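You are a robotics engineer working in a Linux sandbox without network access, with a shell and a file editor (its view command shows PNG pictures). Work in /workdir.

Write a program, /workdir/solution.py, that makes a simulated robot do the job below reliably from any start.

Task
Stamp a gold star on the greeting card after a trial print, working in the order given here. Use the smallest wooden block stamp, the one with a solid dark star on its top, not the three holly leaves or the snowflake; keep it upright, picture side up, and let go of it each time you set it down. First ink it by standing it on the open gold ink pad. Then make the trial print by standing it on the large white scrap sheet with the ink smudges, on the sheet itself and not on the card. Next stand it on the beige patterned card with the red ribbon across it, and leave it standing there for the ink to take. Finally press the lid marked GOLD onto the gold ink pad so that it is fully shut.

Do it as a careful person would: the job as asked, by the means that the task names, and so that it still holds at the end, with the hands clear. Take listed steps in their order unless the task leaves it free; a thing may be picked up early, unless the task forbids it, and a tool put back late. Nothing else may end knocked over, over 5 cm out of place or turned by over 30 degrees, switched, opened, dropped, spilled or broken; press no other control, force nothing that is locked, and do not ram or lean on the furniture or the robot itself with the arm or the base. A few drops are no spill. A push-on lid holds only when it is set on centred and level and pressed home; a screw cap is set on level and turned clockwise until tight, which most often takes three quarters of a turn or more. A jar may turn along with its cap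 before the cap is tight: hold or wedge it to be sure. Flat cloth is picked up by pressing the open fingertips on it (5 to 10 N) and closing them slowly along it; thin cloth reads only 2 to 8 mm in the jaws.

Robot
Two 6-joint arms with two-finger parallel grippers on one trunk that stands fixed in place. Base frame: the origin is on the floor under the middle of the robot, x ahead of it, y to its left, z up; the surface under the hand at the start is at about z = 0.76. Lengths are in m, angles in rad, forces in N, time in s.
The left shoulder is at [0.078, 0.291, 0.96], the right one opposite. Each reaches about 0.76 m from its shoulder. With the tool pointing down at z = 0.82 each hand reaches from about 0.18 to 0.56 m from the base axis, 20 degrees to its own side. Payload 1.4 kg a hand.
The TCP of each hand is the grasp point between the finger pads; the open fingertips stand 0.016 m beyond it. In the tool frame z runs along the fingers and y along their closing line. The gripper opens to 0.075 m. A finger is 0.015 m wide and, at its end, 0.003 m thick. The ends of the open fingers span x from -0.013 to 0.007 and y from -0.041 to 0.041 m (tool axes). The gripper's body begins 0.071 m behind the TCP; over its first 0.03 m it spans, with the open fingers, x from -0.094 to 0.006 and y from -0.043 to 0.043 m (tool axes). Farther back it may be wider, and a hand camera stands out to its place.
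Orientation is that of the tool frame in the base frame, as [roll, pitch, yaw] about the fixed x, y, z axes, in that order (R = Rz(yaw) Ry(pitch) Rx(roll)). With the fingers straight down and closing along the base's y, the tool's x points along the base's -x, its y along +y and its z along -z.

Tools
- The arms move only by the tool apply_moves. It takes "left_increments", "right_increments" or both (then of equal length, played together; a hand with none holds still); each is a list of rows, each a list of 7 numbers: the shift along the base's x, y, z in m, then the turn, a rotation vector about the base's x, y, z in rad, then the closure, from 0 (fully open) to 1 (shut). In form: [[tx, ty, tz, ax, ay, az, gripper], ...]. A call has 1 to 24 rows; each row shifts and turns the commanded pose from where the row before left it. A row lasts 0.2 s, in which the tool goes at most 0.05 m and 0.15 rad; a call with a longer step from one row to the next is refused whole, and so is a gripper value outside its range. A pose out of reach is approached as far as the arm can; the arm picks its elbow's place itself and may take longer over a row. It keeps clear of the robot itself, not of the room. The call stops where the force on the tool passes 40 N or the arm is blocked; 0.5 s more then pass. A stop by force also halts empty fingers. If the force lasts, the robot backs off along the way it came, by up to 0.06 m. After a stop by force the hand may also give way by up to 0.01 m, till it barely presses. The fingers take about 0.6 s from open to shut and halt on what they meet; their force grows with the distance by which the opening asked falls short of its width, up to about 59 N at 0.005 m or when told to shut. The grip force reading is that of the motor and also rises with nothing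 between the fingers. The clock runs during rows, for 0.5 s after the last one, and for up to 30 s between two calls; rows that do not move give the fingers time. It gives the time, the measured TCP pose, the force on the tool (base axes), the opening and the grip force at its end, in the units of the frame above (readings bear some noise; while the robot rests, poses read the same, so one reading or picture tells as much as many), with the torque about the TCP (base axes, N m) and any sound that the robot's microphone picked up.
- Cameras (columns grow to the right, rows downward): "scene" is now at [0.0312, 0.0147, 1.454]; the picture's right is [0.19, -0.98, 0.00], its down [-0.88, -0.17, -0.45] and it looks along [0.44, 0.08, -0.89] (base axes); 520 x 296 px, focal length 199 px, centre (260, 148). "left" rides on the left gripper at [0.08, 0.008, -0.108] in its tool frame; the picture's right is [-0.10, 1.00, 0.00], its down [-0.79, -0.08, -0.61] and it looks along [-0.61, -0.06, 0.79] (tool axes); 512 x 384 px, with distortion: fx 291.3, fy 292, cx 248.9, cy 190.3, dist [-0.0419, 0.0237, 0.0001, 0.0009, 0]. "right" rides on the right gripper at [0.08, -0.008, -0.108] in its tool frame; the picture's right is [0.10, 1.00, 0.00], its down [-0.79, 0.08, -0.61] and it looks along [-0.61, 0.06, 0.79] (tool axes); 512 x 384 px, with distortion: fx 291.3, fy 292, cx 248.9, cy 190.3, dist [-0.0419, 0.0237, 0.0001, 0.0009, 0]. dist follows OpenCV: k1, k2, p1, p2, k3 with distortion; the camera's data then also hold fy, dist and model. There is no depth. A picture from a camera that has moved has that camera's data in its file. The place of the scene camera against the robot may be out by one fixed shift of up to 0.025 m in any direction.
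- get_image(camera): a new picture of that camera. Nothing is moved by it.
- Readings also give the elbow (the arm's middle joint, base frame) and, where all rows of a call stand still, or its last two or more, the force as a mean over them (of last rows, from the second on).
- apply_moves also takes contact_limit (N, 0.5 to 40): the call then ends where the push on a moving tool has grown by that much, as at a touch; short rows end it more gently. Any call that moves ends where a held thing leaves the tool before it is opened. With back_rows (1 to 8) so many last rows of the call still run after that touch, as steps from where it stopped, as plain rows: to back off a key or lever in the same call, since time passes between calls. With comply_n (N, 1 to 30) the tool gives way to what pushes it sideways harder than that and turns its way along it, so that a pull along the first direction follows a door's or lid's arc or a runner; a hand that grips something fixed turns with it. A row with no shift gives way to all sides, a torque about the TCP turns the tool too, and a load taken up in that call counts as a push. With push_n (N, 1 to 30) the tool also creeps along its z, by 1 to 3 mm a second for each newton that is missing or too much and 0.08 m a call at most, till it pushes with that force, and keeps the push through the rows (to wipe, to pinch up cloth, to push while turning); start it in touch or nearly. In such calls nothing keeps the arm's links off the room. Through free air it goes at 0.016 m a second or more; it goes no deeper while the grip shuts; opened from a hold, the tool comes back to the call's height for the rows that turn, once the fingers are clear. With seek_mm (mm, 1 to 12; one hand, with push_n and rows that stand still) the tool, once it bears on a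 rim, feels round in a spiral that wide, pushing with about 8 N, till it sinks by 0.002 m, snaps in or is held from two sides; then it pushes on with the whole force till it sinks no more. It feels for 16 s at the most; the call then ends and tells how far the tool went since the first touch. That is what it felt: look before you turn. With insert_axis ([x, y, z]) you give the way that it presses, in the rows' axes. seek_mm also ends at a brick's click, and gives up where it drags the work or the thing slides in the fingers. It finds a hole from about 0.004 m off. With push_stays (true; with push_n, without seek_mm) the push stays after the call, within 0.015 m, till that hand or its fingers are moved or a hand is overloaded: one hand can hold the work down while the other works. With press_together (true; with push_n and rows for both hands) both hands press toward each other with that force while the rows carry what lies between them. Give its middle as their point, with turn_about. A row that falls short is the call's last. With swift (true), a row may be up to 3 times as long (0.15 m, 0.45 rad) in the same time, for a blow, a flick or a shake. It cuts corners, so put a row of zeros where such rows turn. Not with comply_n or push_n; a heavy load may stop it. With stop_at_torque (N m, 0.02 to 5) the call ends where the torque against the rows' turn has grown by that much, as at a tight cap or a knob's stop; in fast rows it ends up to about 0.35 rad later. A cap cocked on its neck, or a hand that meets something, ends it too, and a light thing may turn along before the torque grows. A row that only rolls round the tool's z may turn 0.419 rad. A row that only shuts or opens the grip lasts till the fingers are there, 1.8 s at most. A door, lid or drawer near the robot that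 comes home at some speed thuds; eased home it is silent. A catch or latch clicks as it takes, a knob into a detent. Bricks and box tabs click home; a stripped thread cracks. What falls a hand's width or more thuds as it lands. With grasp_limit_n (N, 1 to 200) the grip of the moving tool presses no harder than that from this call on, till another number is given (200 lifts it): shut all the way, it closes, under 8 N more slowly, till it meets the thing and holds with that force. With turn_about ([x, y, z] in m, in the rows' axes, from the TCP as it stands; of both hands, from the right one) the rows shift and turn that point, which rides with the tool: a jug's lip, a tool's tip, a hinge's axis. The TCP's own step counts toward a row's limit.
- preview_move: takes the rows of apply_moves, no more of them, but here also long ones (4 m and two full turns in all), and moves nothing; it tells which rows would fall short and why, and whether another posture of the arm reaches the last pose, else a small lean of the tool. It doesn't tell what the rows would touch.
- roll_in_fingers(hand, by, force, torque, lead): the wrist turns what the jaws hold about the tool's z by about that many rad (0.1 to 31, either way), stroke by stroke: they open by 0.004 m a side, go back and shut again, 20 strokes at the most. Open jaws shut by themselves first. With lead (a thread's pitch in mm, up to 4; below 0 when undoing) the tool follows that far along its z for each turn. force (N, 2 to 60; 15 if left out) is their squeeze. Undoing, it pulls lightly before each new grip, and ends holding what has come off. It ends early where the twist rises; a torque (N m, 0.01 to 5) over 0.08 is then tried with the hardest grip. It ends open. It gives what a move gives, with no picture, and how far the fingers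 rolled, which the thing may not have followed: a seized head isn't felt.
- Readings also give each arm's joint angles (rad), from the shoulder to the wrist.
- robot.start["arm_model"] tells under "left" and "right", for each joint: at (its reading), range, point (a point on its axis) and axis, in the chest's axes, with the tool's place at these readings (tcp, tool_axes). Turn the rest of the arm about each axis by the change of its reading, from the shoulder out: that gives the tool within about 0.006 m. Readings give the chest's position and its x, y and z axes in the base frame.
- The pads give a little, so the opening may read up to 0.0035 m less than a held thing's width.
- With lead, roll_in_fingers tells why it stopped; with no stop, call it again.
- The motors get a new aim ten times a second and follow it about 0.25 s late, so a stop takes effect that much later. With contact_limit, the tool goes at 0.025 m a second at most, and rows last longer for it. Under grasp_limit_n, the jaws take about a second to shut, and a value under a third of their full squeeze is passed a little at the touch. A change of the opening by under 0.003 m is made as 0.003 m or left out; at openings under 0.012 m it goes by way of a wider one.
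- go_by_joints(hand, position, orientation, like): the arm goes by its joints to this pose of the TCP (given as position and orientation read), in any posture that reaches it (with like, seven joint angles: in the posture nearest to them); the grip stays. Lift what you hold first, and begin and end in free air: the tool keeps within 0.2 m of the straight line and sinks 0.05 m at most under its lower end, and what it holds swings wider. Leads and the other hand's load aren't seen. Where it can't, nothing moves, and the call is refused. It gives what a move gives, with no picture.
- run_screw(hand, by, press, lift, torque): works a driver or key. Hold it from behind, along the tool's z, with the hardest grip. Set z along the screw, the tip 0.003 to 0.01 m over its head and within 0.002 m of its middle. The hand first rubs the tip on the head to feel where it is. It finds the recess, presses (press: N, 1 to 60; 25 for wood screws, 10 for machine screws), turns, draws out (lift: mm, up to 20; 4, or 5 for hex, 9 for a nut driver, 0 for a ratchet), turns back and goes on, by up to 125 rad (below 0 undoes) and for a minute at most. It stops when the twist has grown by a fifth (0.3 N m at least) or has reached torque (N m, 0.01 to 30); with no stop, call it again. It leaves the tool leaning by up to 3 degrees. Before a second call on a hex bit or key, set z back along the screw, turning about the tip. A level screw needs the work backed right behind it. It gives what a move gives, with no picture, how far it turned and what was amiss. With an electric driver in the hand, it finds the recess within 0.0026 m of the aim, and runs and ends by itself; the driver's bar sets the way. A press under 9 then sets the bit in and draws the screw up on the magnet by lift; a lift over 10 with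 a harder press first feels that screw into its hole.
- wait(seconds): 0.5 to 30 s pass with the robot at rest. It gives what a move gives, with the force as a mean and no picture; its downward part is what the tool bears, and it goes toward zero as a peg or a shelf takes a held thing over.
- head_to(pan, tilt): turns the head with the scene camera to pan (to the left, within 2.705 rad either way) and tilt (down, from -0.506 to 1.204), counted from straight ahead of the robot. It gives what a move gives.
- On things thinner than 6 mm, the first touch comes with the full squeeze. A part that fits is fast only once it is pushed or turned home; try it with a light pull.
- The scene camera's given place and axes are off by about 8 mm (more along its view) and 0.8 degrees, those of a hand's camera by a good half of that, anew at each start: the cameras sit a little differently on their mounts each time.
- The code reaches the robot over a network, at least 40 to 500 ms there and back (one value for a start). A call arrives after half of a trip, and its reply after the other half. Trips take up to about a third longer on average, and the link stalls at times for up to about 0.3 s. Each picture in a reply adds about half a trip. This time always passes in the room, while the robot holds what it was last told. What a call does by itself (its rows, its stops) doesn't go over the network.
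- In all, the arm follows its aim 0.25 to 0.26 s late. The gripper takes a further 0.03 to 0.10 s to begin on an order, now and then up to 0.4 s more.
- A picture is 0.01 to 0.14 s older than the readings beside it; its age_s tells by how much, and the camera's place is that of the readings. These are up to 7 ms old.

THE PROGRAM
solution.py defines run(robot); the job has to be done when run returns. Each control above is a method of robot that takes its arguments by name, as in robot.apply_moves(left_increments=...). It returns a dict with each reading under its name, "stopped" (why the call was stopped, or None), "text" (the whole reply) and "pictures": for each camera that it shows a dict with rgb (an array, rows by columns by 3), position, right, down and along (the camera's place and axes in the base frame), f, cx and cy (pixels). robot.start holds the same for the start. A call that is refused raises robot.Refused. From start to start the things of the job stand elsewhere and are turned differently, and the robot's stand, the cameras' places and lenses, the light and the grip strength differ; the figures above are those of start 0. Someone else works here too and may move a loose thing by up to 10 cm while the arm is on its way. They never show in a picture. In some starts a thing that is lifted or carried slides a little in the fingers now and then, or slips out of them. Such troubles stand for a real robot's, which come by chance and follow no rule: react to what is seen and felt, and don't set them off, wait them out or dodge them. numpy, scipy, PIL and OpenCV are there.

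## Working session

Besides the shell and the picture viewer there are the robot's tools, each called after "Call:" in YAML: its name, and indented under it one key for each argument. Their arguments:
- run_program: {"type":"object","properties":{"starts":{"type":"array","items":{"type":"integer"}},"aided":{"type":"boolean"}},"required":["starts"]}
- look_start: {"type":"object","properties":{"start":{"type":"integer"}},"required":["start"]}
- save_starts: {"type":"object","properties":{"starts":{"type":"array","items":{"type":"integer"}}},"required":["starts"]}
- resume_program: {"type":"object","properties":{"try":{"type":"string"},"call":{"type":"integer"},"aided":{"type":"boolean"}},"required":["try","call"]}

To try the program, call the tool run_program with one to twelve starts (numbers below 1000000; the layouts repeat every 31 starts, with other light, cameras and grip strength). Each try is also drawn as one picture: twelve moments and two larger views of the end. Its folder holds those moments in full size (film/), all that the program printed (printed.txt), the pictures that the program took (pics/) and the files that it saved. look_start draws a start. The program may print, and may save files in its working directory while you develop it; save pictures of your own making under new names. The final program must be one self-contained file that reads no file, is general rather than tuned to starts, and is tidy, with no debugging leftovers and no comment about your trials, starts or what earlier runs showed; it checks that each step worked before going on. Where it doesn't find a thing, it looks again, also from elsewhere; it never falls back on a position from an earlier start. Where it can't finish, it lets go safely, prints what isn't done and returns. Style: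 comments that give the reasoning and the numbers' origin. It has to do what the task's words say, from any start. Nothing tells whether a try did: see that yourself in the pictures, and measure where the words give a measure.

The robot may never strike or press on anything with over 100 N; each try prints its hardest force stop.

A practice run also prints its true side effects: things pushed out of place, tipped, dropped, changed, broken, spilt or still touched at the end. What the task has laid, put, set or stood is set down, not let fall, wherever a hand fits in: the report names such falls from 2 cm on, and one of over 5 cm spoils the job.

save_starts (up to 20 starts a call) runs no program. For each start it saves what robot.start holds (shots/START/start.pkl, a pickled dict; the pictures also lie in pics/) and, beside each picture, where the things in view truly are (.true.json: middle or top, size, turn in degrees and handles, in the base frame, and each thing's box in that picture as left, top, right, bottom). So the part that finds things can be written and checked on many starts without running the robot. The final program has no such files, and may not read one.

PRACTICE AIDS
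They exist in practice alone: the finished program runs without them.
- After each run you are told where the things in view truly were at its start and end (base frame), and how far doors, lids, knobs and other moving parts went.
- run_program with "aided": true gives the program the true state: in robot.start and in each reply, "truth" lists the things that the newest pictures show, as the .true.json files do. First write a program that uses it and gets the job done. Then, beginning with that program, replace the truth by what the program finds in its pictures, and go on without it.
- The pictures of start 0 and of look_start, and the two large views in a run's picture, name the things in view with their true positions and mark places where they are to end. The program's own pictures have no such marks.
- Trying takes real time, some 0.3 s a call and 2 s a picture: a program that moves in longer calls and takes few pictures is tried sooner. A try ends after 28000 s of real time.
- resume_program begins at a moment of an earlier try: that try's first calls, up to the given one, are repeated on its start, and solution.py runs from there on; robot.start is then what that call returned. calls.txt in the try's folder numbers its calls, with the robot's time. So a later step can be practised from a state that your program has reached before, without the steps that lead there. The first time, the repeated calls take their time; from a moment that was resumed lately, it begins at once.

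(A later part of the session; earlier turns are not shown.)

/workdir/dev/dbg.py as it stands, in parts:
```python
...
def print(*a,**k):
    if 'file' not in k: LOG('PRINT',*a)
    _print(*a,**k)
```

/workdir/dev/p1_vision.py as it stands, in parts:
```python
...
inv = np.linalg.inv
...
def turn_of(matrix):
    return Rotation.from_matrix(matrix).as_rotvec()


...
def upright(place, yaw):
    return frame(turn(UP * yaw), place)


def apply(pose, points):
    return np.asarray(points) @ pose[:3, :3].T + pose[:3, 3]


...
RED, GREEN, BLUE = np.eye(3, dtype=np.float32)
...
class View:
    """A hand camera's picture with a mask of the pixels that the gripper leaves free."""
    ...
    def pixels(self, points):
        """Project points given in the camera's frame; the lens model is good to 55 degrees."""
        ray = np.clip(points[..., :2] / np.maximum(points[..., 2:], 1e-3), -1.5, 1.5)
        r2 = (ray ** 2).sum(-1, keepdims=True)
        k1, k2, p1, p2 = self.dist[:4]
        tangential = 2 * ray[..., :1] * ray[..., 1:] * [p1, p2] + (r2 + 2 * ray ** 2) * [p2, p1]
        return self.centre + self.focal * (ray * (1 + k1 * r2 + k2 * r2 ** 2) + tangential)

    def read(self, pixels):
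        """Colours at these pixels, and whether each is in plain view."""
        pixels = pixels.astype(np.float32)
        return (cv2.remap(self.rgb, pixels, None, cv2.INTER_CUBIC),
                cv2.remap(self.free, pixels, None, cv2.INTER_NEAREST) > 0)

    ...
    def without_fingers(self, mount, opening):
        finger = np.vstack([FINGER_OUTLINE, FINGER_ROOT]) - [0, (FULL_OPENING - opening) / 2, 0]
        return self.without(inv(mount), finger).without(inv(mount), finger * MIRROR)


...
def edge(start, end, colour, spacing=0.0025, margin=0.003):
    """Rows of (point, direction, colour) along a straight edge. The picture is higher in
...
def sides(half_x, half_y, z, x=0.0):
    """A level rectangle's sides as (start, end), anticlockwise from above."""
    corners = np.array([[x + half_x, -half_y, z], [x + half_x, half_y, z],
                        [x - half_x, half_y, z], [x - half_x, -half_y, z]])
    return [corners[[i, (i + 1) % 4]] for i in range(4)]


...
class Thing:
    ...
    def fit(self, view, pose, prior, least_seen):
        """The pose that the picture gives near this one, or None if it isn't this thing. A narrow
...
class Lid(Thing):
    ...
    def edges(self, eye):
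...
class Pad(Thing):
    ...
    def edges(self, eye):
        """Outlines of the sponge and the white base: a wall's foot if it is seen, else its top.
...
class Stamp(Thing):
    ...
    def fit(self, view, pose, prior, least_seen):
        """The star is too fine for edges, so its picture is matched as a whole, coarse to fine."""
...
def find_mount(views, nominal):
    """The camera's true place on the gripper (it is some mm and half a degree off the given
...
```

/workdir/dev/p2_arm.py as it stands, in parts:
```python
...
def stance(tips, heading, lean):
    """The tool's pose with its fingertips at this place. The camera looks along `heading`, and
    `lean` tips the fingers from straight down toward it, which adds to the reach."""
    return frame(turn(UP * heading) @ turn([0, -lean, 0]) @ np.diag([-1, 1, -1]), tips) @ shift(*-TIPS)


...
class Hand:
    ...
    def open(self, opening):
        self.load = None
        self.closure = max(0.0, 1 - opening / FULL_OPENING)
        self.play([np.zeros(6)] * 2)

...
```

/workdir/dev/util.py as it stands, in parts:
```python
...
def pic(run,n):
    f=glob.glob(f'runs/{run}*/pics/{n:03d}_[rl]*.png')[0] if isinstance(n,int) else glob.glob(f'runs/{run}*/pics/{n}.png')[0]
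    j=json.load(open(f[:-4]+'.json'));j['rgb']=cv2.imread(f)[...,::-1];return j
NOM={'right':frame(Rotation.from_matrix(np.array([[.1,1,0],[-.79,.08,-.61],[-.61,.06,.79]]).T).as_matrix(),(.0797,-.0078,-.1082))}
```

```bash
cd /workdir && cat dev/p3_job.py; cat dev/dbg.py; cat dev/x1.py
```

```text
# ---------------------------------------------------------------- the job

CARRY = 0.038      # height of a carried thing's foot: 14 mm over the other stamps, and no higher
LEANS = (0.0, 0.15, 0.3, 0.42, 0.52, -0.15, -0.3)
ATTEMPTS = 6


class Grip(NamedTuple):
    hand: Hand
    heading: float
    lean: float
    forward: float  # of the thing's middle from the fingertips

    def on(self, thing, pose):
        """The tool's pose on the thing in this pose: square to it, nearest to the heading."""
        heading = self.heading + wrap(yaw_of(pose) - self.heading, thing.grip_period)
        tips = apply(pose, [0, 0, thing.grip_height]) - self.forward * turn(UP * heading)[:, 0]
        return stance(tips, heading, self.lean)

    def resembles(self, other):
        return abs(wrap(self.heading - other.heading, np.pi)) < 0.5 and self.forward == other.forward


class Job:
    def __init__(self, robot):
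        self.robot = robot
        self.hands = self.right, self.left = Hand(robot, "right"), Hand(robot, "left")
        self.hand = self.right  # the one at work; the other is parked
        self.stamp, self.pad, self.lid, self.card, self.blank = Stamp(), Pad(), Lid(), Card(), Blank()
        self.on_table = [self.lid, self.pad, self.card]  # these can gauge a hand
        self.failed = []    # grips that didn't get hold of the thing
        self.origin = None  # where the load was taken from

    # ------------------------------------------------------------ looking

    def ground(self, place):
        """Height of what a stamp at this place stands on."""
        return TABLE_Z + max([0.0] + [thing.height for thing in self.on_table if thing.covers(place)])

    def look(self, *wanted):
        """Take a picture and bring all that it shows up to date; wanted things that aren't where
        they were are searched for in it. True if all of these were found."""
        hand = self.hand
        view = hand.view()
        if hand.load:
            self.check_load(view)
            view = view.without(inv(hand.mount) @ hand.hold, hand.load.corners())
        beside = view
        if self.stamp.pose is not None and hand.load is not self.stamp:
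            beside = view.without(inv(hand.camera) @ self.stamp.pose, self.stamp.corners())
        # The nearest thing gauges the hand best, and the rest are then fitted with that gauge.
        flat = sorted((self.lid, self.pad, self.card),
                      key=lambda thing: 1.0 if thing.pose is None else apart(thing.pose, hand.pose))
        found = []
        for thing in flat + [self.stamp]:
            if thing is not hand.load and self.sight(view if thing is self.stamp else beside, thing,
                                                     thing in wanted, may_gauge=not found):
                found.append(thing)
        if self.blank in wanted and self.sight_blank(beside):
            found.append(self.blank)
        return all(thing in found for thing in wanted)

    def sight(self, view, thing, search, may_gauge):
        hand = self.hand
        guesses = []
        if thing.pose is not None and thing.share_in(view, inv(hand.camera) @ thing.pose) > (0.08 if search else 0.6):
            guesses = [(thing.pose, 0.18 if search else 0.6)]
        if search:
            guesses = itertools.chain(guesses, ((guess, 0.55) for guess in thing.guesses(view, hand.camera, TABLE_Z)))
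        for guess, least_seen in guesses:
            if thing is self.stamp:
                prior = hand.expecting(self.ground(guess[:3, 3]), 0.008, 0.002)
            elif thing in self.on_table:
                prior = hand.expecting(TABLE_Z)
            else:
                prior = hand.expecting(guess[2, 3], 0.1, 0.01)
            pose = thing.fit(view, inv(hand.camera) @ guess, prior, least_seen)
            # From farther than 0.45 m a pixel is too coarse to tell the things apart.
            if pose is None or np.linalg.norm(pose[:3, 3]) > 0.45:
                continue
            if may_gauge and thing in self.on_table and thing.share_in(view, pose) > 0.6:
                hand.gauge(pose)
            thing.pose = hand.camera @ pose
            return True
        return False

    def sight_blank(self, view):
        """Keep the place for the trial print if it is still good, else choose one that both arms reach best."""
        blank, others = self.blank, (self.lid, self.pad, self.card)
        if blank.pose is not None:
            points, room, shown = blank.survey(view, self.hand.camera, blank.pose[:3, 3], others)
            cost = np.linalg.norm(points - blank.pose[:3, 3], axis=2)
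            # The stamp's corners stand 23 mm from its middle.
            good = (room > 0.034) & (shown > 0.25) & (cost < 0.025)
        if (blank.pose is None or not good.any()) and self.card.pose is not None:
            points, room, shown = blank.survey(view, self.hand.camera, self.card.pose[:3, 3], others)
            cost = np.max([np.linalg.norm(points - hand.arm.points[0], axis=2) for hand in self.hands], 0)
            good = (room > 0.04) & (shown > 0.9)
        elif blank.pose is None:
            return False
        if good.any():
            blank.pose = frame(place=points[good][np.argmin(cost[good])])
        return good.any()

    def check_load(self, view):
        """See how the thing sits in the fingers: it can slide and swing between the pads, but not twist."""
        hand = self.hand

        def prior(pose):
            hold = hand.mount @ pose
            return np.r_[(hold - hand.hold)[:3, 3] / [0.004, 0.002, 0.004],
                         turn_of(hold[:3, :3] @ hand.hold[:3, :3].T) / [0.02, 0.06, 0.02]]

        pose = hand.load.fit(view, inv(hand.mount) @ hand.hold, prior, 0.4)
        if not hand.holds():
            raise Trouble(f"{hand.load.name} isn't in the fingers")
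        if pose is not None:
            hand.hold = hand.mount @ pose
        hand.load.pose = hand.pose @ hand.hold

    def travel(self, hand, target):
        """Bring an empty hand to a pose over the table, the other one out of its way."""
        if hand is not self.hand:
            self.hand.park()
        self.hand, hand.parked = hand, False
        hand.rise(0.06)
        hand.glide(target)

    def vantages(self, hand, thing):
        """Where to look from: over the thing's last place, then all over the table with both hands."""
        known = self.card if thing is self.blank and thing.pose is None else thing
        if known.pose is not None:
            place = known.pose[:3, 3] - (known is not thing) * np.array([0.05, 0.05, 0])
            for height, swing in ((0.11, 0.0), (0.18, 0.0), (0.15, 0.9), (0.15, -0.9)):
                yield hand, hand.over(place, height, swing)
        for swing in (0.0, 0.8):
            for x, y in ((0.34, -0.12), (0.46, -0.14), (0.36, 0.08), (0.48, 0.0), (0.32, -0.25), (0.46, -0.25)):
                yield self.right, self.right.over(np.array([x, y, TABLE_Z]), 0.19, swing)
            for x, y in ((0.34, 0.18), (0.46, 0.16), (0.36, -0.04), (0.48, 0.04)):
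                yield self.left, self.left.over(np.array([x, y, TABLE_Z]), 0.19, -swing)

    def find(self, thing, hand):
        for hand, pose in self.vantages(hand, thing):
            if pose is not None:
                self.travel(hand, pose)
                unknown = [other for other in (*self.on_table, self.stamp) if other.pose is None]
                if unknown:
                    self.look(*unknown)
                if self.look(thing):
                    return
        raise Lost(f"{thing.name} was not found")

    # ------------------------------------------------------------ carrying

    def seat(self, thing, place, yaw):
        """The thing's pose when set down; only the lid has to be square to its place."""
        if thing is self.lid and place is self.pad:
            yaw += wrap(yaw_of(place.pose) - yaw, np.pi)
            return upright(apply(place.pose, [0, 0, place.ledge]), yaw)
        return upright(apply(place.pose, [0, 0, place.height]), yaw)

    def crowding(self, thing, pose):
        """How far the open fingertips in this pose are from having 6 mm of room, from 0 to 1."""
        tips = np.array([[x, y * (thing.grip_opening / 2 + 0.002), 0.016] for x in (-0.01, 0.006) for y in (-1, 1)])
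        others = [other for other in (self.lid, self.pad, self.stamp)
                  if other is not thing and not other.covers(thing.pose[:3, 3])]
        return np.mean([any(other.covers(apply(pose, tips), margin).any() for other in others)
                        for margin in (0.0, 0.002, 0.004, 0.006)])

    def plan(self, thing, place):
        """The grip with which a hand takes the thing and sets it on its place with most ease."""
        def merit(grip, pose):
            arm, tool = grip.hand.arm, grip.on(thing, pose)
            ease = min(arm.ease(tool), arm.ease(raised(tool, 0.045)))
            return ease - 0.1 * abs(wrap(grip.heading - arm.bearing(tool))) if ease > 0.1 else -np.inf

        plans = []
        for hand, lean, forward in itertools.product(self.hands, LEANS, thing.grip_places):
            takings = [Grip(hand, heading, lean, forward)
                       for heading in yaw_of(thing.pose) + np.arange(0, 6.2, thing.grip_period)]
            taking_merit, taking = max(((merit(grip, thing.pose) - 2 * self.crowding(thing, grip.on(thing, thing.pose))
                                         - sum(map(grip.resembles, self.failed)), grip) for grip in takings),
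                                       key=lambda pair: pair[0])
            if taking_merit == -np.inf:
                continue
            for swing in (-1.5, 0.0, 1.5):
                seat = self.seat(thing, place, hand.arm.bearing(place.pose) + swing)
                setting = taking._replace(heading=yaw_of(seat))
                cost = 0.5 * abs(lean) + 10 * abs(forward) + 0.1 * (hand is not self.hand)
                plans.append((taking_merit + merit(setting, seat) - cost, taking, setting.heading))
        best = max(plans, key=lambda plan: plan[0], default=[-np.inf])
        if best[0] == -np.inf:
            raise Trouble(f"no hand reaches both {thing.name} and {place.name}")
        return best[1:]

    def close_in(self, thing, aim, height, tolerance):
        """Glide to `height` over the tool pose that `aim` gives, looking at the thing after each
        move, until it is that near: the joints' friction leaves each move a millimetre or two off."""
        hand, held_up = self.hand, 0
        for _ in range(14):
            target = raised(aim(), height)
            if hand.arm.ease(hand.corrected(target, -1)) < 0.05:
                raise Trouble(f"{thing.name} is out of reach for this grip")
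            hand.glide(target, 0.012)
            if not self.look(thing):
                raise OutOfSight(f"{thing.name} is no longer where it was")
            target = raised(aim(), height)
            off = apply(target, TIPS) - apply(hand.pose, TIPS)
            twist = np.linalg.norm(turn_of(target[:3, :3] @ hand.pose[:3, :3].T))
            if np.hypot(*off[:2]) < tolerance and abs(off[2]) < 0.002 + height / 6 and twist < 0.015 + 5 * tolerance:
                return
            if np.hypot(*off[:2]) > 0.015 and tolerance < 0.005:
                raise OutOfSight(f"{thing.name} has been moved")
            held_up = held_up + 1 if off[2] < -0.006 else 0
            if held_up == 3:
                raise Trouble(f"something is in the way at {thing.name}")
        raise Trouble(f"the hand didn't settle at {thing.name}")

    def take(self, thing, grip):
        hand = grip.hand

        def aim():
            return grip.on(thing, thing.pose)

        self.travel(hand, raised(aim(), 0.06))
        hand.open(thing.grip_opening)
        self.close_in(thing, aim, 0.05, 0.008)
        self.close_in(thing, aim, 0.022, 0.002)
        self.failed.append(grip)  # till it has proved good
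        self.close_in(thing, aim, 0.0, 0.003)
        hand.shut(25)
        # The pads centre the thing and turn it square; along them it stays where it stood.
        hand.load, hand.hold, self.origin = thing, inv(aim()) @ thing.pose, thing.pose
        hand.hold[[0, 2], 3] = (inv(hand.pose) @ thing.pose)[[0, 2], 3]
        self.look()
        self.failed.clear()
        self.lift()

    def lift(self):
        hand = self.hand
        hand.rise(CARRY + apply(hand.pose, TIPS)[2] - (hand.pose @ hand.hold)[2, 3])

    def set_down(self, pose):
        hand = self.hand
        hand.glide(pose @ inv(hand.hold), 0.004)
        hand.press(4, 5)
        hand.load.pose = hand.pose @ hand.hold
        hand.open(hand.load.grip_opening)
        hand.rise(0.08)

    def bring(self, place, heading):
        """Carry the load to just over its place, and give the pose in which it is to stand there."""
        hand = self.hand
        thing = hand.load
        yaw = heading + yaw_of(hand.pose @ hand.hold) - heading_of(hand.pose)

        def aim():
            return self.seat(thing, place, yaw) @ inv(hand.hold)

        for _ in range(3):
            try:
                self.close_in(place, aim, TABLE_Z + CARRY - self.seat(thing, place, yaw)[2, 3], 0.008)
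                self.close_in(place, aim, 0.014, 0.004)
                return self.seat(thing, place, yaw)
            except OutOfSight:
                self.lift()
                self.look_round(place)
        raise Trouble(f"{place.name} keeps out of sight")

    def look_round(self, place):
        """Seek a place that has been moved by up to 10 cm, keeping the load low."""
        hand, middle = self.hand, self.hand.pose
        for ahead, aside in ((0, 0), (-0.06, 0), (-0.11, 0), (-0.04, 0.07), (-0.04, -0.07), (0.06, 0)):
            pose = shift(*turn(UP * heading_of(middle)) @ [ahead, aside, 0]) @ middle
            if hand.arm.ease(pose) > 0.1:
                hand.glide(pose, 0.012)
                if self.look(place):
                    return
        raise Trouble(f"{place.name} is no longer where it was")

    def fetch(self, thing, place):
        """Look closely at both with the hand that will do it, then take the thing and bring it there."""
        hand = self.hand
        for _ in range(3):
            self.find(place, hand)
            self.find(thing, hand)
            grip, heading = self.plan(thing, place)
            hand = grip.hand
            if hand is self.hand:
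                break
        self.take(thing, grip)
        return self.bring(place, heading)

    def recover(self):
        """Get the hand empty and up: what it still holds goes back to where it was taken from."""
        hand = self.hand
        if hand.load and hand.holds():
            self.lift()
            hand.glide(raised(self.origin, TABLE_Z + CARRY - self.origin[2, 3]) @ inv(hand.hold), 0.012)
            self.set_down(self.origin)
        elif hand.closure == 1.0:
            hand.open(max(hand.opening + 0.008, 0.02))
        hand.rise(0.08)

    # ------------------------------------------------------------ the steps

    def stand_stamp(self, place):
        self.set_down(self.fetch(self.stamp, place))
        self.robot.wait(seconds=2)

    def attempt(self, step, *arguments):
        for _ in range(ATTEMPTS):
            try:
                return step(*arguments)
            except Trouble as trouble:
                print(f"Beginning again: {trouble}.")
                self.recover()
        raise Lost("it went wrong too often")

    def prepare(self):
        for hand in self.hands:
            first = View(self.robot.start["pictures"][hand.side])
            hand.park()
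            mount = find_mount([hand.view(), first][::-1], hand.mount)
            hand.mount = hand.mount if mount is None else mount


class Lost(Exception):
    pass


class OutOfSight(Trouble):
    pass


# ======== dev only
np.set_printoptions(precision=1,suppress=True,linewidth=200)
class Spy:
    def __init__(s,robot):
        s.r=robot;s.start=robot.start;s.Refused=robot.Refused;s.n=0;s.truth={};s.log=[];s.upd(robot.start)
    def upd(s,r):
        for t in r.get('truth',[]) or []: s.truth[t['name']]=t
    def __getattr__(s,k):
        f=getattr(s.r,k)
        def g(**kw):
            r=f(**kw);s.n+=1;s.upd(r)
            if k!='get_image':
                extra=[l for l in r['text'].split('\n') if not l.startswith(('t:','left_','right_','chest','head','right joints','left joints'))]
                opts={a:b for a,b in kw.items() if 'increments' not in a}
                side='left' if 'left_increments' in kw else 'right'
                if extra or opts or VERB: LOG('   #%d t=%.1f'%(s.n,r['t']),opts,np.array(r[side+'_position'])*1000,r[side+'_ft_force'],r[side+'_width'],extra)
            return r
        return g
VERB=False
_f=open('log.txt','w')
def LOG(*a):
    print(*a,file=_f);_f.flush()
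def P(p): return None if p is None else '[%.1f %.1f %.1f y%.1f t%.1f]'%(*(p[:3,3]*1000-[0,0,760]),np.degrees(yaw_of(p)),np.degrees(tilt_of(p)))
def _wrap(cls,name,fmt):
    f=getattr(cls,name)
    def g(self,*a,**k):
        try: r=f(self,*a,**k)
        except Exception as e:
            if name in('look',): LOG('  ',name,'RAISES',e)
            raise
        m=fmt(self,r,*a,**k)
        if m: LOG(m)
        return r
    setattr(cls,name,g)
def _look(j,r,*w):
    h=j.hand;tp=apply(h.pose,TIPS)*1000-[0,0,760]
    return ' #%d %s tips %s h%.0f sag %s d%.1f %s %s %s'%(j.robot.n,h.side[0],tp,np.degrees(heading_of(h.pose)),np.degrees(h.sag[:2]),h.drop*1000,'OK' if r else 'MISS',
        ' '.join('%s %s q%s'%(type(t).__name__,P(t.pose),np.round(np.array(getattr(t,'quality',()),float),2).tolist()) for t in w),
        'load %s hold %s q%s'%(P(h.load.pose),h.hold[:3,3]*1000,np.round(np.array(h.load.quality,float),2).tolist()) if h.load else '')
_wrap(Job,'look',_look)
_wrap(Job,'plan',lambda j,r,t,p:'PLAN %s -> %s: %s lean %.2f take %.0f set %.0f fwd %.3f'%(t.name,p.name,r[0].hand.side,r[0].lean,np.degrees(r[0].heading),np.degrees(r[1]),r[0].forward))
_wrap(Job,'close_in',lambda j,r,t,a,h,tol:'  closed in %.3f off %s'%(h,(apply(raised(a(),h),TIPS)-apply(j.hand.pose,TIPS))*1000))
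_print=print
def print(*a,**k):
    if 'file' not in k: LOG('PRINT',*a)
    _print(*a,**k)
def rel(robot):
    l,p=robot.truth['gold ink pad lid'],robot.truth['gold ink pad']
    d=turn(UP*-np.radians(p['yaw']))@(np.array(l['centre'])-p['centre'])*1000
    return 'TRUE lid-pad %s dyaw %.0f tilt %s z %s pad %s %s'%(d[:2],wrap(l['yaw']-p['yaw'],180),l['tilt'],l['foot_top_z'],p['centre'],p['yaw'])
def run(robot):
    robot=Spy(robot);job=Job(robot);job.prepare();hand=job.right;lid,pad=job.lid,job.pad
    job.find(pad,hand);job.find(pad,hand);job.find(lid,hand)
    grip,heading=job.plan(lid,pad)
    job.attempt(job.take,lid,grip)
    yaw=heading+yaw_of(hand.pose@hand.hold)-heading_of(hand.pose)
    fw=turn(UP*heading)[:,0]
    def aim(o=0): return shift(*fw*o)@job.seat(lid,pad,yaw)@inv(hand.hold)
    def believed():
        d=inv(pad.pose)@hand.pose@hand.hold;return 'BEL '+P(raised(d,0.76))
    job.close_in(pad,lambda:aim(0.04),0.031,0.008)
    for off in [(0,0),(0,2),(0,4),(2,0),(4,0),(-3,-3)]:
        job.close_in(pad,lambda:aim(0.015),0.018,0.003)
        D=shift(*pad.pose[:3,:3]@[off[0]/1000,off[1]/1000,0])
        for i in range(8):
            hand.glide(raised(D@aim(),0.011),0.006)
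            if np.linalg.norm((apply(raised(D@aim(),0.011),TIPS)-apply(hand.pose,TIPS))[:2])<0.0008: break
        hand.view();LOG('OFF',off,i,believed(),rel(robot))
        hand.press(3,8);hand.view();LOG('  pressed',believed(),rel(robot))
        hand.press(6,5);hand.view();LOG('  pressed',believed(),rel(robot))
        hand.rise(0.035)
```

```bash
cd /workdir && cut -c1-220 runs/011*/log.txt | tail -75
```

```text
 #7 r tips [ 335.2 -121.2  195.1] h32 sag [-0.6  2.3] d-2.9 MISS Lid [367.2 -65.9 0.0 y90.3 t0.0] q[1.0, 1.0, 0.73, 0.67] Pad [460.4 -58.0 -2.3 y97.8 t1.2] q[0.85, 1.0, 0.57, 0.65, 0.95] Card None q[0.23, 0.65] Stamp Non
 #8 r tips [ 335.2 -121.2  195.2] h32 sag [-0.7  2.2] d-3.1 OK Pad [460.5 -58.9 -2.2 y97.6 t1.2] q[0.85, 1.0, 0.57, 0.65, 0.95] 
 #10 r tips [459.6 -56.3 109.8] h32 sag [-0.4  2. ] d1.0 OK Card [404.9 188.5 0.9 y42.8 t0.1] q[1.0, 0.63, 0.9] Stamp [545.1 -168.7 -0.3 y-86.4 t0.0] q[0.99, 0.63] 
 #11 r tips [459.6 -56.3 109.7] h32 sag [-0.4  2. ] d1.1 OK Pad [462.0 -56.6 0.0 y97.0 t0.0] q[0.9, 0.96, 0.57, 0.63, 0.94] 
 #13 r tips [369.5 -67.6 100.4] h37 sag [-0.4  2.2] d0.8 OK Lid [367.3 -62.1 0.0 y90.0 t0.0] q[1.0, 1.0, 0.75, 0.67] 
PLAN the GOLD lid -> the gold ink pad: right lean 0.15 take 90 set 97 fwd 0.000
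 #17 r tips [366.8 -63.6  52.6] h90 sag [-0.2  2.5] d2.3 OK Lid [367.1 -59.8 0.0 y90.0 t0.0] q[1.0, 1.0, 0.79, 0.68] 
  closed in 0.050 off [ 0.3  3.8 -0.6]
 #19 r tips [368.7 -57.8  30.9] h90 sag [-0.2  2.5] d1.9 OK Lid [366.5 -59.5 0.0 y90.0 t0.0] q[1.0, 1.0, 0.79, 0.68] 
 #21 r tips [366.8 -58.1  23.3] h90 sag [-0.2  2.5] d1.9 OK Lid [366.7 -59.3 0.0 y89.9 t0.0] q[1.0, 1.0, 0.79, 0.69] 
  closed in 0.022 off [-0.1 -1.2  0.7]
 #23 r tips [363.2 -59.7   2.3] h90 sag [-0.1  2.7] d1.7 OK Lid [366.6 -59.2 0.0 y89.8 t0.0] q[0.97, 0.9, 0.8, 0.69] 
 #25 r tips [364.3 -60.8   2.3] h90 sag [-0.1  2.7] d1.6 OK Lid [367.6 -60.2 0.0 y89.8 t0.0] q[0.98, 0.9, 0.8, 0.69] 
 #27 r tips [364.7 -61.3   2.3] h90 sag [-0.1  2.7] d1.4 OK Lid [368.0 -60.8 0.0 y89.7 t0.0] q[0.98, 0.9, 0.8, 0.69] 
 #29 r tips [365.6 -60.4   2.1] h90 sag [-0.   2.7] d1.7 OK Lid [367.8 -60.3 0.0 y89.7 t0.0] q[0.96, 0.87, 0.8, 0.69] 
  closed in 0.000 off [ 2.2  0.1 -0.1]
   #30 t=54.1 {'grasp_limit_n': 25} [366.  -60.7 779.9] [-2.1, -1.9, 3.2] 0.0677 []
 #31 r tips [365.9 -60.3   2. ] h90 sag [-0.   2.7] d1.7 OK  load [365.8 -60.3 -0.2 y89.0 t0.1] hold [ 2.3  0.1 18.2] q[0.97, 0.82, 0.8, 0.68]
 #35 r tips [457.3 -11.   51.8] h98 sag [-0.   2.7] d1.7 OK Pad [459.8 -53.3 0.8 y97.1 t0.2] q[1.0, 0.24, 0.63, 0.65, 0.96] load [457.7 -11.8 48.5 y96.8 t3.4] hold [ 3.4 -0.2 19.1] q[0.82, 0.79, 0.8, 0.69]
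 #37 r tips [454.9 -12.9  41.7] h98 sag [-0.   2.7] d1.7 OK Pad [459.8 -53.2 0.3 y97.1 t0.3] q[1.0, 0.22, 0.62, 0.65, 0.95] load [455.0 -13.6 38.2 y97.4 t0.4] hold [ 3.4 -0.1 19.2] q[0.82, 0.81, 0.8, 0.68]
  closed in 0.031 off [-0.3  0.1  0.1]
 #39 r tips [456.5 -37.7  21.5] h98 sag [-0.   2.7] d1.7 OK Pad [461.3 -54.9 0.9 y97.0 t0.2] q[1.0, 0.28, 0.55, 0.64, 0.92] load [456.5 -38.6 18.1 y97.5 t1.3] hold [ 3.5 -0.  19.1] q[0.84, 0.81, 0.8, 0.69]
 #41 r tips [458.8 -40.8  26.8] h98 sag [-0.   2.7] d1.7 OK Pad [461.0 -55.2 0.9 y96.9 t0.2] q[1.0, 0.31, 0.59, 0.66, 0.93] load [458.9 -41.6 23.4 y97.1 t0.5] hold [ 3.4 -0.  19.2] q[0.84, 0.81, 0.81, 0.69]
  closed in 0.018 off [0.2 1.3 2.5]
OFF (0, 0) 0 BEL [-0.5 0.4 19.2 y-0.2 t0.4] TRUE lid-pad [0.1 1. ] dyaw 0 tilt 3 z [0.777, 0.794] pad [0.462, -0.063, 0.768] 97.0
   #44 t=68.4 {'push_n': 3, 'insert_axis': [0, 0, -1]} [464.7 -53.7 793.9] [0.1, 0.4, 5.0] 0.0677 []
  pressed BEL [1.7 -4.1 11.8 y-0.3 t1.4] TRUE lid-pad [ 1.5 -4.2] dyaw 0 tilt 3 z [0.771, 0.789] pad [0.462, -0.063, 0.768] 97.0
   #46 t=70.4 {'push_n': 6, 'insert_axis': [0, 0, -1]} [464.9 -53.5 791.5] [-0.2, 0.9, 5.6] 0.0677 []
  pressed BEL [1.9 -4.4 9.4 y-0.3 t1.6] TRUE lid-pad [ 1.5 -4.2] dyaw 0 tilt 1 z [0.771, 0.785] pad [0.462, -0.063, 0.768] 97.0
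 #52 r tips [464.5 -37.   42.8] h98 sag [-0.   2.7] d1.7 OK Pad [460.0 -56.3 0.9 y97.4 t0.1] q[0.96, 0.3, 0.62, 0.65, 0.95] load [464.8 -38.1 39.8 y96.7 t2.0] hold [ 3.8 -0.1 18.7] q[0.84, 0.81, 0.8, 0.68]
 #54 r tips [454.9 -38.9  29.3] h98 sag [-0.   2.7] d1.7 OK Pad [461.1 -54.8 0.9 y97.1 t0.1] q[1.0, 0.28, 0.6, 0.64, 0.94] load [455.0 -40.1 26.3 y97.2 t0.6] hold [ 3.8 -0.1 18.7] q[0.82, 0.81, 0.81, 0.68]
 #56 r tips [457.1 -40.7  27.8] h98 sag [-0.   2.7] d1.7 OK Pad [459.9 -56.1 -0.7 y97.0 t0.2] q[1.0, 0.3, 0.61, 0.65, 0.95] load [457.3 -41.7 24.8 y97.1 t0.2] hold [ 3.8 -0.1 18.7] q[0.82, 0.81, 0.81, 0.68]
  closed in 0.018 off [ 0.8  0.5 -0.5]
OFF (0, 2) 7 BEL [-0.3 3.6 16.6 y0.0 t0.1] TRUE lid-pad [-0.4  4.1] dyaw 0 tilt 2 z [0.774, 0.79] pad [0.462, -0.064, 0.768] 98.0
   #66 t=88.9 {'push_n': 3, 'insert_axis': [0, 0, -1]} [462.2 -53.9 793.2] [0.6, 0.4, 4.8] 0.0677 []
  pressed BEL [2.9 -2.8 13.1 y-0.0 t1.5] TRUE lid-pad [ 1.7 -2.3] dyaw 0 tilt 3 z [0.771, 0.788] pad [0.462, -0.064, 0.768] 98.0
   #68 t=90.8 {'push_n': 6, 'insert_axis': [0, 0, -1]} [462.3 -53.7 790.7] [0.5, 0.3, 5.7] 0.0677 []
  pressed BEL [3.0 -3.0 10.6 y-0.0 t1.6] TRUE lid-pad [ 1.7 -2.3] dyaw 0 tilt 1 z [0.771, 0.784] pad [0.462, -0.064, 0.768] 98.0
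 #74 r tips [461.6 -40.4  41.7] h98 sag [-0.   2.7] d1.7 OK Pad [459.3 -54.5 0.3 y97.5 t0.1] q[1.0, 0.31, 0.64, 0.65, 0.96] load [461.9 -41.8 39.0 y97.0 t2.4] hold [ 4.1 -0.1 18.2] q[0.82, 0.81, 0.8, 0.68]
 #76 r tips [458.7 -36.2  28.7] h98 sag [-0.   2.7] d1.7 OK Pad [460.1 -55.4 0.5 y97.4 t0.2] q[1.0, 0.28, 0.6, 0.65, 0.95] load [459.0 -37.6 26.1 y97.3 t0.6] hold [ 4.1 -0.1 18.2] q[0.83, 0.81, 0.79, 0.68]
  closed in 0.018 off [-0.8 -2.9 -0.5]
OFF (0, 4) 5 BEL [-0.2 3.3 18.9 y0.1 t0.1] TRUE lid-pad [ 1.  -0.1] dyaw 0 tilt 2 z [0.777, 0.793] pad [0.458, -0.066, 0.768] 98.0
   #84 t=106.6 {'push_n': 3, 'insert_axis': [0, 0, -1]} [461.9 -53.8 793.6] [1.9, 0.7, 3.7] 0.0677 []
  pressed BEL [2.8 -2.5 12.8 y-0.0 t1.9] TRUE lid-pad [ 2.3 -5.4] dyaw 0 tilt 3 z [0.771, 0.789] pad [0.459, -0.065, 0.768] 98.0
   #86 t=108.6 {'push_n': 6, 'insert_axis': [0, 0, -1]} [462.  -53.8 792.3] [-1.7, -1.0, 6.5] 0.0677 []
  pressed BEL [2.8 -2.7 11.5 y-0.0 t2.0] TRUE lid-pad [ 2.3 -5.4] dyaw 0 tilt 2 z [0.771, 0.787] pad [0.459, -0.065, 0.768] 98.0
 #92 r tips [463.3 -36.7  44.8] h99 sag [-0.   2.7] d1.7 OK Pad [456.2 -56.3 0.7 y97.8 t0.1] q[1.0, 0.33, 0.65, 0.65, 0.96] load [463.7 -38.3 42.3 y97.5 t1.9] hold [ 4.3 -0.1 17.9] q[0.82, 0.81, 0.8, 0.69]
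 #94 r tips [454.3 -40.   29.5] h99 sag [-0.   2.7] d1.7 OK Pad [456.4 -56.2 0.1 y97.9 t0.1] q[1.0, 0.3, 0.62, 0.66, 0.95] load [454.5 -41.5 26.9 y97.8 t0.7] hold [ 4.3 -0.1 18. ] q[0.83, 0.81, 0.8, 0.69]
  closed in 0.018 off [-0.   0.2 -1.8]
OFF (2, 0) 1 BEL [2.8 -0.3 17.1 y0.1 t0.4] TRUE lid-pad [6.2 1.1] dyaw 1 tilt 2 z [0.775, 0.792] pad [0.459, -0.066, 0.768] 98.0
   #98 t=120.1 {'push_n': 3, 'insert_axis': [0, 0, -1]} [457.9 -55.7 794.6] [0.4, 1.9, 4.5] 0.0677 []
  pressed BEL [1.9 -1.5 14.3 y0.1 t0.5] TRUE lid-pad [5.1 0.3] dyaw 1 tilt 1 z [0.775, 0.788] pad [0.459, -0.066, 0.768] 98.0
   #100 t=122.1 {'push_n': 6, 'insert_axis': [0, 0, -1]} [457.7 -55.8 788.5] [-1.7, 0.7, 5.3] 0.0677 []
  pressed BEL [1.8 -1.3 8.2 y0.1 t0.5] TRUE lid-pad [4.1 0.4] dyaw 1 tilt 1 z [0.769, 0.783] pad [0.459, -0.066, 0.768] 98.0
 #105 r tips [455.6 -39.6  36.3] h99 sag [-0.   2.7] d1.7 OK Pad [452.4 -59.2 0.8 y98.7 t0.2] q[1.0, 0.31, 0.64, 0.66, 0.96] load [456.1 -41.7 34.3 y98.0 t3.0] hold [ 4.7 -0.1 17.2] q[0.81, 0.81, 0.76, 0.69]
 #107 r tips [449.3 -40.   23.2] h100 sag [-0.   2.7] d1.7 OK Pad [452.9 -60.5 1.2 y98.6 t0.1] q[1.0, 0.29, 0.58, 0.65, 0.93] load [449.7 -42.1 21.1 y98.6 t0.6] hold [ 4.7 -0.1 17.2] q[0.79, 0.81, 0.77, 0.69]
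 #109 r tips [450.5 -45.3  23.8] h99 sag [-0.   2.7] d1.7 OK Pad [454.1 -61.1 1.3 y98.6 t0.0] q[1.0, 0.31, 0.6, 0.64, 0.91] load [450.9 -47.4 21.7 y98.3 t0.6] hold [ 4.7 -0.1 17.3] q[0.82, 0.81, 0.77, 0.68]
  closed in 0.018 off [1.2 1.2 4.6]
OFF (4, 0) 5 BEL [4.2 -0.5 19.6 y0.1 t0.2] TRUE lid-pad [5.1 0.2] dyaw 0 tilt 2 z [0.778, 0.794] pad [0.455, -0.069, 0.768] 99.0
   #117 t=137.3 {'push_n': 3, 'insert_axis': [0, 0, -1]} [459.7 -55.4 797.1] [0.0, -0.2, 4.6] 0.0677 []
  pressed BEL [6.8 -6.8 16.3 y0.0 t1.6] TRUE lid-pad [ 7.1 -6.2] dyaw 0 tilt 3 z [0.775, 0.793] pad [0.455, -0.069, 0.768] 99.0
   #119 t=139.3 {'push_n': 6, 'insert_axis': [0, 0, -1]} [460.  -55.1 794.3] [-2.3, -1.0, 7.8] 0.0677 []
  pressed BEL [7.1 -7.1 13.5 y-0.0 t1.6] TRUE lid-pad [ 7.1 -6.2] dyaw 0 tilt 1 z [0.775, 0.789] pad [0.455, -0.069, 0.768] 99.0
 #125 r tips [453.3 -43.5  37.9] h100 sag [-0.   2.7] d1.7 OK Pad [452.4 -59.4 0.9 y98.7 t0.2] q[1.0, 0.34, 0.65, 0.66, 0.96] load [453.8 -45.9 36.0 y98.7 t2.2] hold [ 4.9 -0.1 16.8] q[0.8, 0.79, 0.74, 0.69]
 #127 r tips [452.8 -39.5  31.2] h100 sag [-0.   2.7] d1.7 OK Pad [454.0 -61.2 1.1 y98.5 t0.1] q[1.0, 0.31, 0.64, 0.65, 0.95] load [453.3 -41.9 29.3 y98.7 t0.8] hold [ 4.9 -0.1 16.8] q[0.81, 0.79, 0.75, 0.69]
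 #129 r tips [451.3 -43.2  29.1] h100 sag [-0.   2.7] d1.7 OK Pad [453.6 -61.3 0.5 y98.5 t0.1] q[1.0, 0.32, 0.64, 0.65, 0.94] load [451.8 -45.5 27.2 y98.5 t0.2] hold [ 4.9 -0.1 16.8] q[0.8, 0.79, 0.75, 0.69]
  closed in 0.018 off [-0.1 -0.9 -1.7]
OFF (-3, -3) 2 BEL [-3.1 -3.7 17.2 y0.0 t0.1] TRUE lid-pad [-3.6 -3.5] dyaw 0 tilt 2 z [0.776, 0.792] pad [0.455, -0.069, 0.768] 99.0
   #134 t=153.2 {'push_n': 3, 'insert_axis': [0, 0, -1]} [458.6 -65.3 790.4] [-1.1, -1.0, 4.3] 0.0677 []
  pressed BEL [-2.4 -4.3 10.7 y0.1 t0.2] TRUE lid-pad [-2.6 -3.6] dyaw 0 tilt 2 z [0.77, 0.786] pad [0.455, -0.069, 0.768] 99.0
   #136 t=155.2 {'push_n': 6, 'insert_axis': [0, 0, -1]} [458.7 -65.4 789.5] [-1.5, -1.1, 6.7] 0.0677 []
  pressed BEL [-2.5 -4.4 9.8 y-0.1 t0.2] TRUE lid-pad [-2.8 -4.6] dyaw 0 tilt 2 z [0.77, 0.785] pad [0.455, -0.069, 0.768] 99.0
```

```bash
cd /workdir && ls runs/011*/ runs/011*/pics | head -60; cat dev/util.py dev/t_hold.py; cat dev/mont.py
```

```text
runs/011_start0/:
calls.txt
film
film.png
log.txt
pics
printed.txt
solution.py

runs/011_start0/pics:
000_left.json
000_left.png
000_right.json
000_right.png
000_scene.json
000_scene.png
003_right.json
003_right.png
006_left.json
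006_left.png
008_right.json
008_right.png
009_right.json
009_right.png
012_right.json
012_right.png
013_right.json
013_right.png
016_right.json
016_right.png
021_right.json
021_right.png
023_right.json
023_right.png
026_right.json
026_right.png
028_right.json
028_right.png
030_right.json
030_right.png
032_right.json
032_right.png
035_right.json
035_right.png
037_right.json
037_right.png
042_right.json
042_right.png
044_right.json
044_right.png
046_right.json
046_right.png
048_right.json
048_right.png
051_right.json
051_right.png
053_right.json
053_right.png
055_right.json
055_right.png
import sys,json,glob,pickle,time; sys.path.insert(0,'dev')
from p1_vision import *
np.set_printoptions(precision=2,suppress=True,linewidth=170)
def pic(run,n):
    f=glob.glob(f'runs/{run}*/pics/{n:03d}_[rl]*.png')[0] if isinstance(n,int) else glob.glob(f'runs/{run}*/pics/{n}.png')[0]
    j=json.load(open(f[:-4]+'.json'));j['rgb']=cv2.imread(f)[...,::-1];return j
NOM={'right':frame(Rotation.from_matrix(np.array([[.1,1,0],[-.79,.08,-.61],[-.61,.06,.79]]).T).as_matrix(),(.0797,-.0078,-.1082))}
import sys; sys.path.insert(0,'dev')
from util import *
exec(open('dev/p2_arm.py').read())
m=find_mount([View(pic('008',0+3))],NOM['right'])
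hold0=inv(stance([0,0,0.009],0,0.3))@upright([0,0,0],-np.pi/2)
print(hold0[:3,3]*1000)
for n in (34,37,39):
    v=View(pic('008',n)).without_fingers(m,0.0315);th=Stamp()
    for sg in ((0.01,0.1),(0.003,0.04)):
        def prior(pose):
            hold=m@pose
            return np.r_[(hold-hold0)[:3,3]/[sg[0],0.002,sg[0]],turn_of(hold[:3,:3]@hold0[:3,:3].T)/[0.02,sg[1],0.02]]
        t=time.time();p=th.fit(v,inv(m)@hold0,prior,0.4)
        print(n,th.quality,np.round(th.ways,2),None if p is None else ((m@p)[:3,3]*1000,np.degrees(turn_of((m@p)[:3,:3]@hold0[:3,:3].T))),time.time()-t)
import sys,cv2,numpy as np,os
def mont(files,name,cols=3,sc=1.0,crop=None):
    ims=[]
    for f in files:
        im=cv2.imread(f)
        if crop: im=im[crop[1]:crop[3],crop[0]:crop[2]]
        im=cv2.resize(im,None,fx=sc,fy=sc,interpolation=cv2.INTER_CUBIC)
        cv2.putText(im,os.path.basename(f)[:-4],(5,18),0,0.55,(0,255,0),1)
        ims.append(im)
    h=max(i.shape[0] for i in ims);w=max(i.shape[1] for i in ims)
    ims=[cv2.copyMakeBorder(i,0,h-i.shape[0],0,w-i.shape[1],0) for i in ims]
    while len(ims)%cols: ims.append(ims[0]*0)
    cv2.imwrite(name,np.vstack([np.hstack(ims[i:i+cols]) for i in range(0,len(ims),cols)]))
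if __name__=='__main__':
    mont(sys.argv[4:],sys.argv[1],int(sys.argv[2]),float(sys.argv[3]))
```

```bash
cd /workdir && P=runs/011_start0/pics; python3 dev/mont.py /tmp/m.png 3 1.1 $P/032_right.png $P/035_right.png $P/037_right.png $P/042_right.png $P/044_right.png $P/046_right.png; cat runs/011_start0/calls.txt | sed -n 25,50p; ls $P | wc -l; cat $P/042_right.json
```

```text
25 49.7 s get_image
26 50.8 s apply_moves
27 51.0 s get_image
28 52.0 s apply_moves
29 52.2 s get_image
30 54.1 s apply_moves
31 54.3 s get_image
32 56.0 s apply_moves
33 57.0 s apply_moves
34 59.2 s apply_moves
35 59.5 s get_image
36 60.8 s apply_moves
37 60.9 s get_image
38 62.7 s apply_moves
39 62.9 s get_image
40 64.0 s apply_moves
41 64.2 s get_image
42 65.8 s apply_moves
43 66.0 s get_image
44 68.4 s apply_moves
45 68.6 s get_image
46 70.4 s apply_moves
47 70.6 s get_image
48 71.8 s apply_moves
49 72.9 s apply_moves
50 73.8 s apply_moves
106
{"position": [0.4716, -0.1085, 0.9219], "right": [-0.9687, -0.2301, -0.0928], "down": [-0.2225, 0.6393, 0.7361], "along": [-0.1101, 0.7337, -0.6705], "f": 291.3, "cx": 248.9, "cy": 190.3, "fy": 292.0, "dist": [-0.0419, 0.0237, 0.0001, 0.0009, 0], "model": "radial", "age_s": 0.021}
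```

View /tmp/m.png

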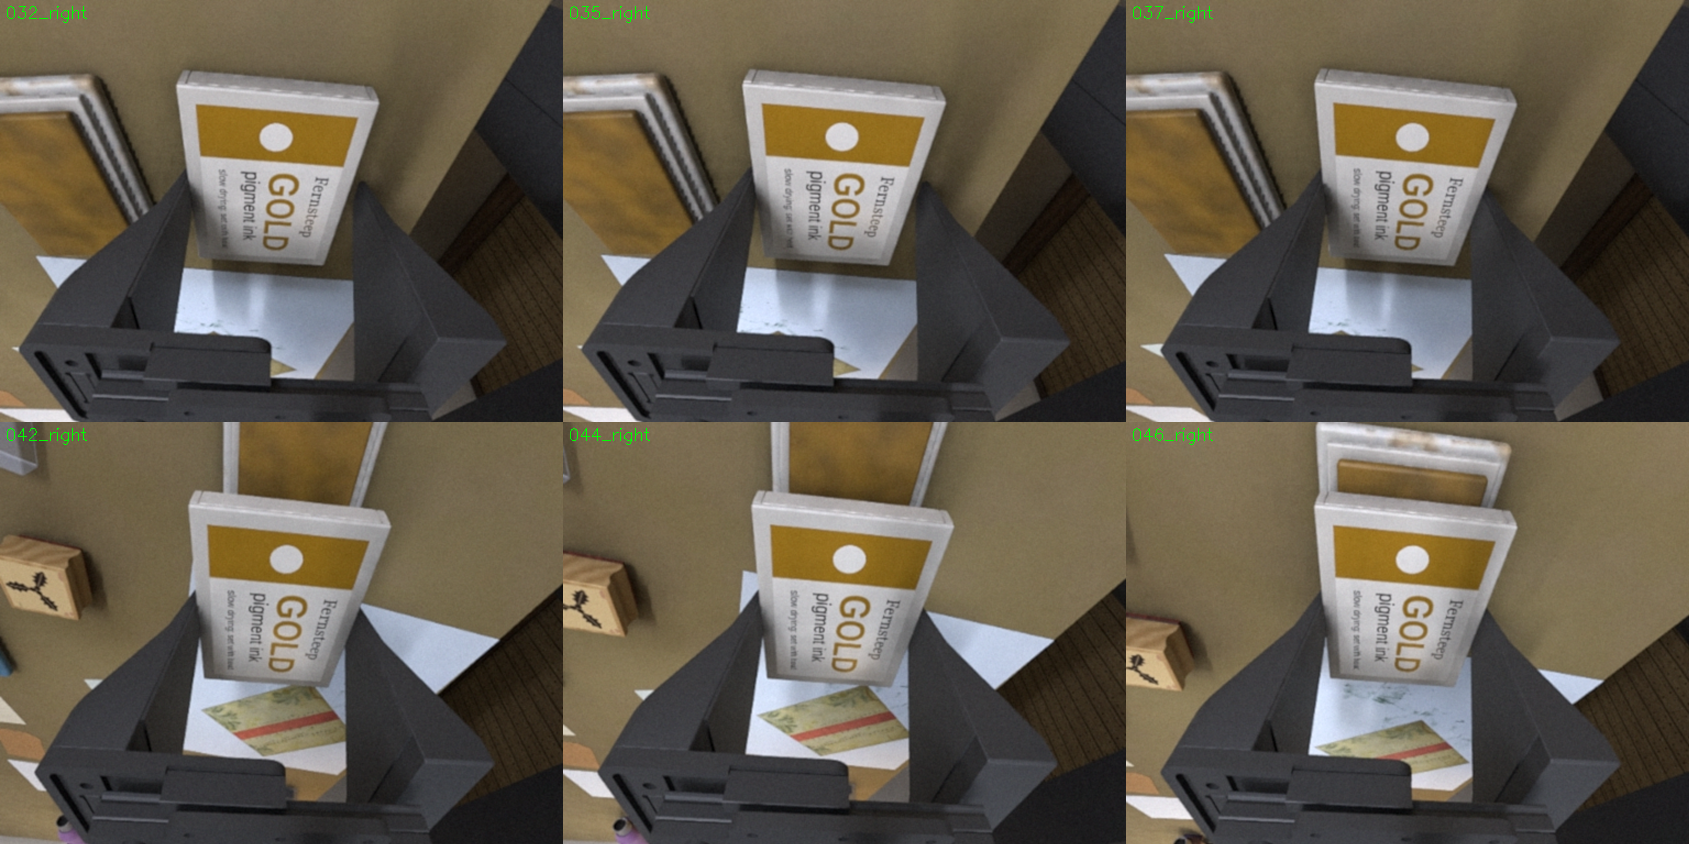

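```bash
cd /workdir && cat > dev/t_hold2.py <<'E'
import sys; sys.path.insert(0,'dev')
from util import *
exec(open('dev/p2_arm.py').read())
m=find_mount([View(pic('011','000_right')),View(pic('011',3))],NOM['right'])
hold0=inv(stance([0,0,0.002],0,0.15))@upright([0,0,0],0)
print(hold0[:3,3]*1000)
ims=[]
for n in (35,37,42,44,46,48,53,55):
    p_=pic('011',n);v=View(p_).without_fingers(m,0.0677);th=Lid()
    for sg in ((0.004,0.06),(0.02,0.3)):
        def prior(pose):
            hold=m@pose
            return np.r_[(hold-hold0)[:3,3]/[sg[0],0.002,sg[0]],turn_of(hold[:3,:3]@hold0[:3,:3].T)/[0.02,sg[1],0.02]]
        p=th.fit(v,inv(m)@hold0,prior,0.4)
        print(n,np.round(th.quality,2),None if p is None else ((m@p)[:3,3]*1000,np.degrees(turn_of((m@p)[:3,:3]@hold0[:3,:3].T))))
    im=cv2.resize(p_['rgb'][...,::-1],None,fx=3,fy=3,interpolation=cv2.INTER_CUBIC)
    pts=np.vstack([th.edges(inv(p)[:3,3])[:,:3]]+[edge(*s,RED)[:,:3] for s in sides(*th.half,0)])
    for q in v.pixels(apply(p,pts)): cv2.circle(im,(int(q[0]*3+1),int(q[1]*3+1)),1,(0,0,255),-1)
    if n in (37,44,55): ims.append(im[100:800,430:1120])
cv2.imwrite('/tmp/m.png',np.hstack(ims))
E
python3 dev/t_hold2.py
```

```text
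[ 2.3   0.   17.98]
35 [0.99 0.8  0.8  0.69] (array([ 2.14, -2.21, 18.21]), array([ 0.17, -0.2 , -0.45]))
35 [0.99 0.8  0.8  0.69] (array([ 2.14, -2.21, 18.22]), array([ 0.16, -0.21, -0.46]))
37 [0.98 0.82 0.8  0.68] (array([ 2.29,  0.02, 18.2 ]), array([ 0.32, -0.1 ,  0.44]))
37 [0.98 0.82 0.8  0.68] (array([ 2.29,  0.02, 18.2 ]), array([ 0.32, -0.1 ,  0.44]))
42 [0.83 0.79 0.8  0.69] (array([ 3.38, -0.04, 19.21]), array([0.49, 2.72, 0.6 ]))
42 [0.83 0.79 0.8  0.69] (array([ 3.38, -0.04, 19.21]), array([0.51, 2.72, 0.61]))
44 [0.83 0.82 0.8  0.68] (array([ 3.31,  0.07, 19.35]), array([0.45, 2.62, 0.4 ]))
44 [0.83 0.82 0.8  0.68] (array([ 3.32,  0.07, 19.34]), array([0.43, 2.62, 0.42]))
46 [0.83 0.82 0.8  0.68] (array([ 3.43,  0.05, 19.21]), array([0.47, 2.99, 0.42]))
46 [0.83 0.82 0.8  0.69] (array([ 3.44,  0.05, 19.2 ]), array([0.47, 3.  , 0.42]))
48 [0.83 0.82 0.81 0.69] (array([ 3.39,  0.02, 19.25]), array([0.43, 2.95, 0.47]))
48 [0.84 0.82 0.81 0.69] (array([ 3.4 ,  0.02, 19.25]), array([0.43, 2.95, 0.47]))
53 [0.89 0.82 0.79 0.68] (array([ 3.34,  0.51, 19.26]), array([-0.29,  3.08, -0.22]))
53 [0.88 0.82 0.79 0.68] (array([ 3.34,  0.51, 19.27]), array([-0.29,  3.09, -0.22]))
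55 [0.89 0.82 0.8  0.68] (array([ 3.6 ,  0.6 , 18.92]), array([-0.57,  5.24, -0.27]))
55 [0.89 0.82 0.8  0.68] (array([ 3.62,  0.6 , 18.91]), array([-0.58,  5.25, -0.26]))
```

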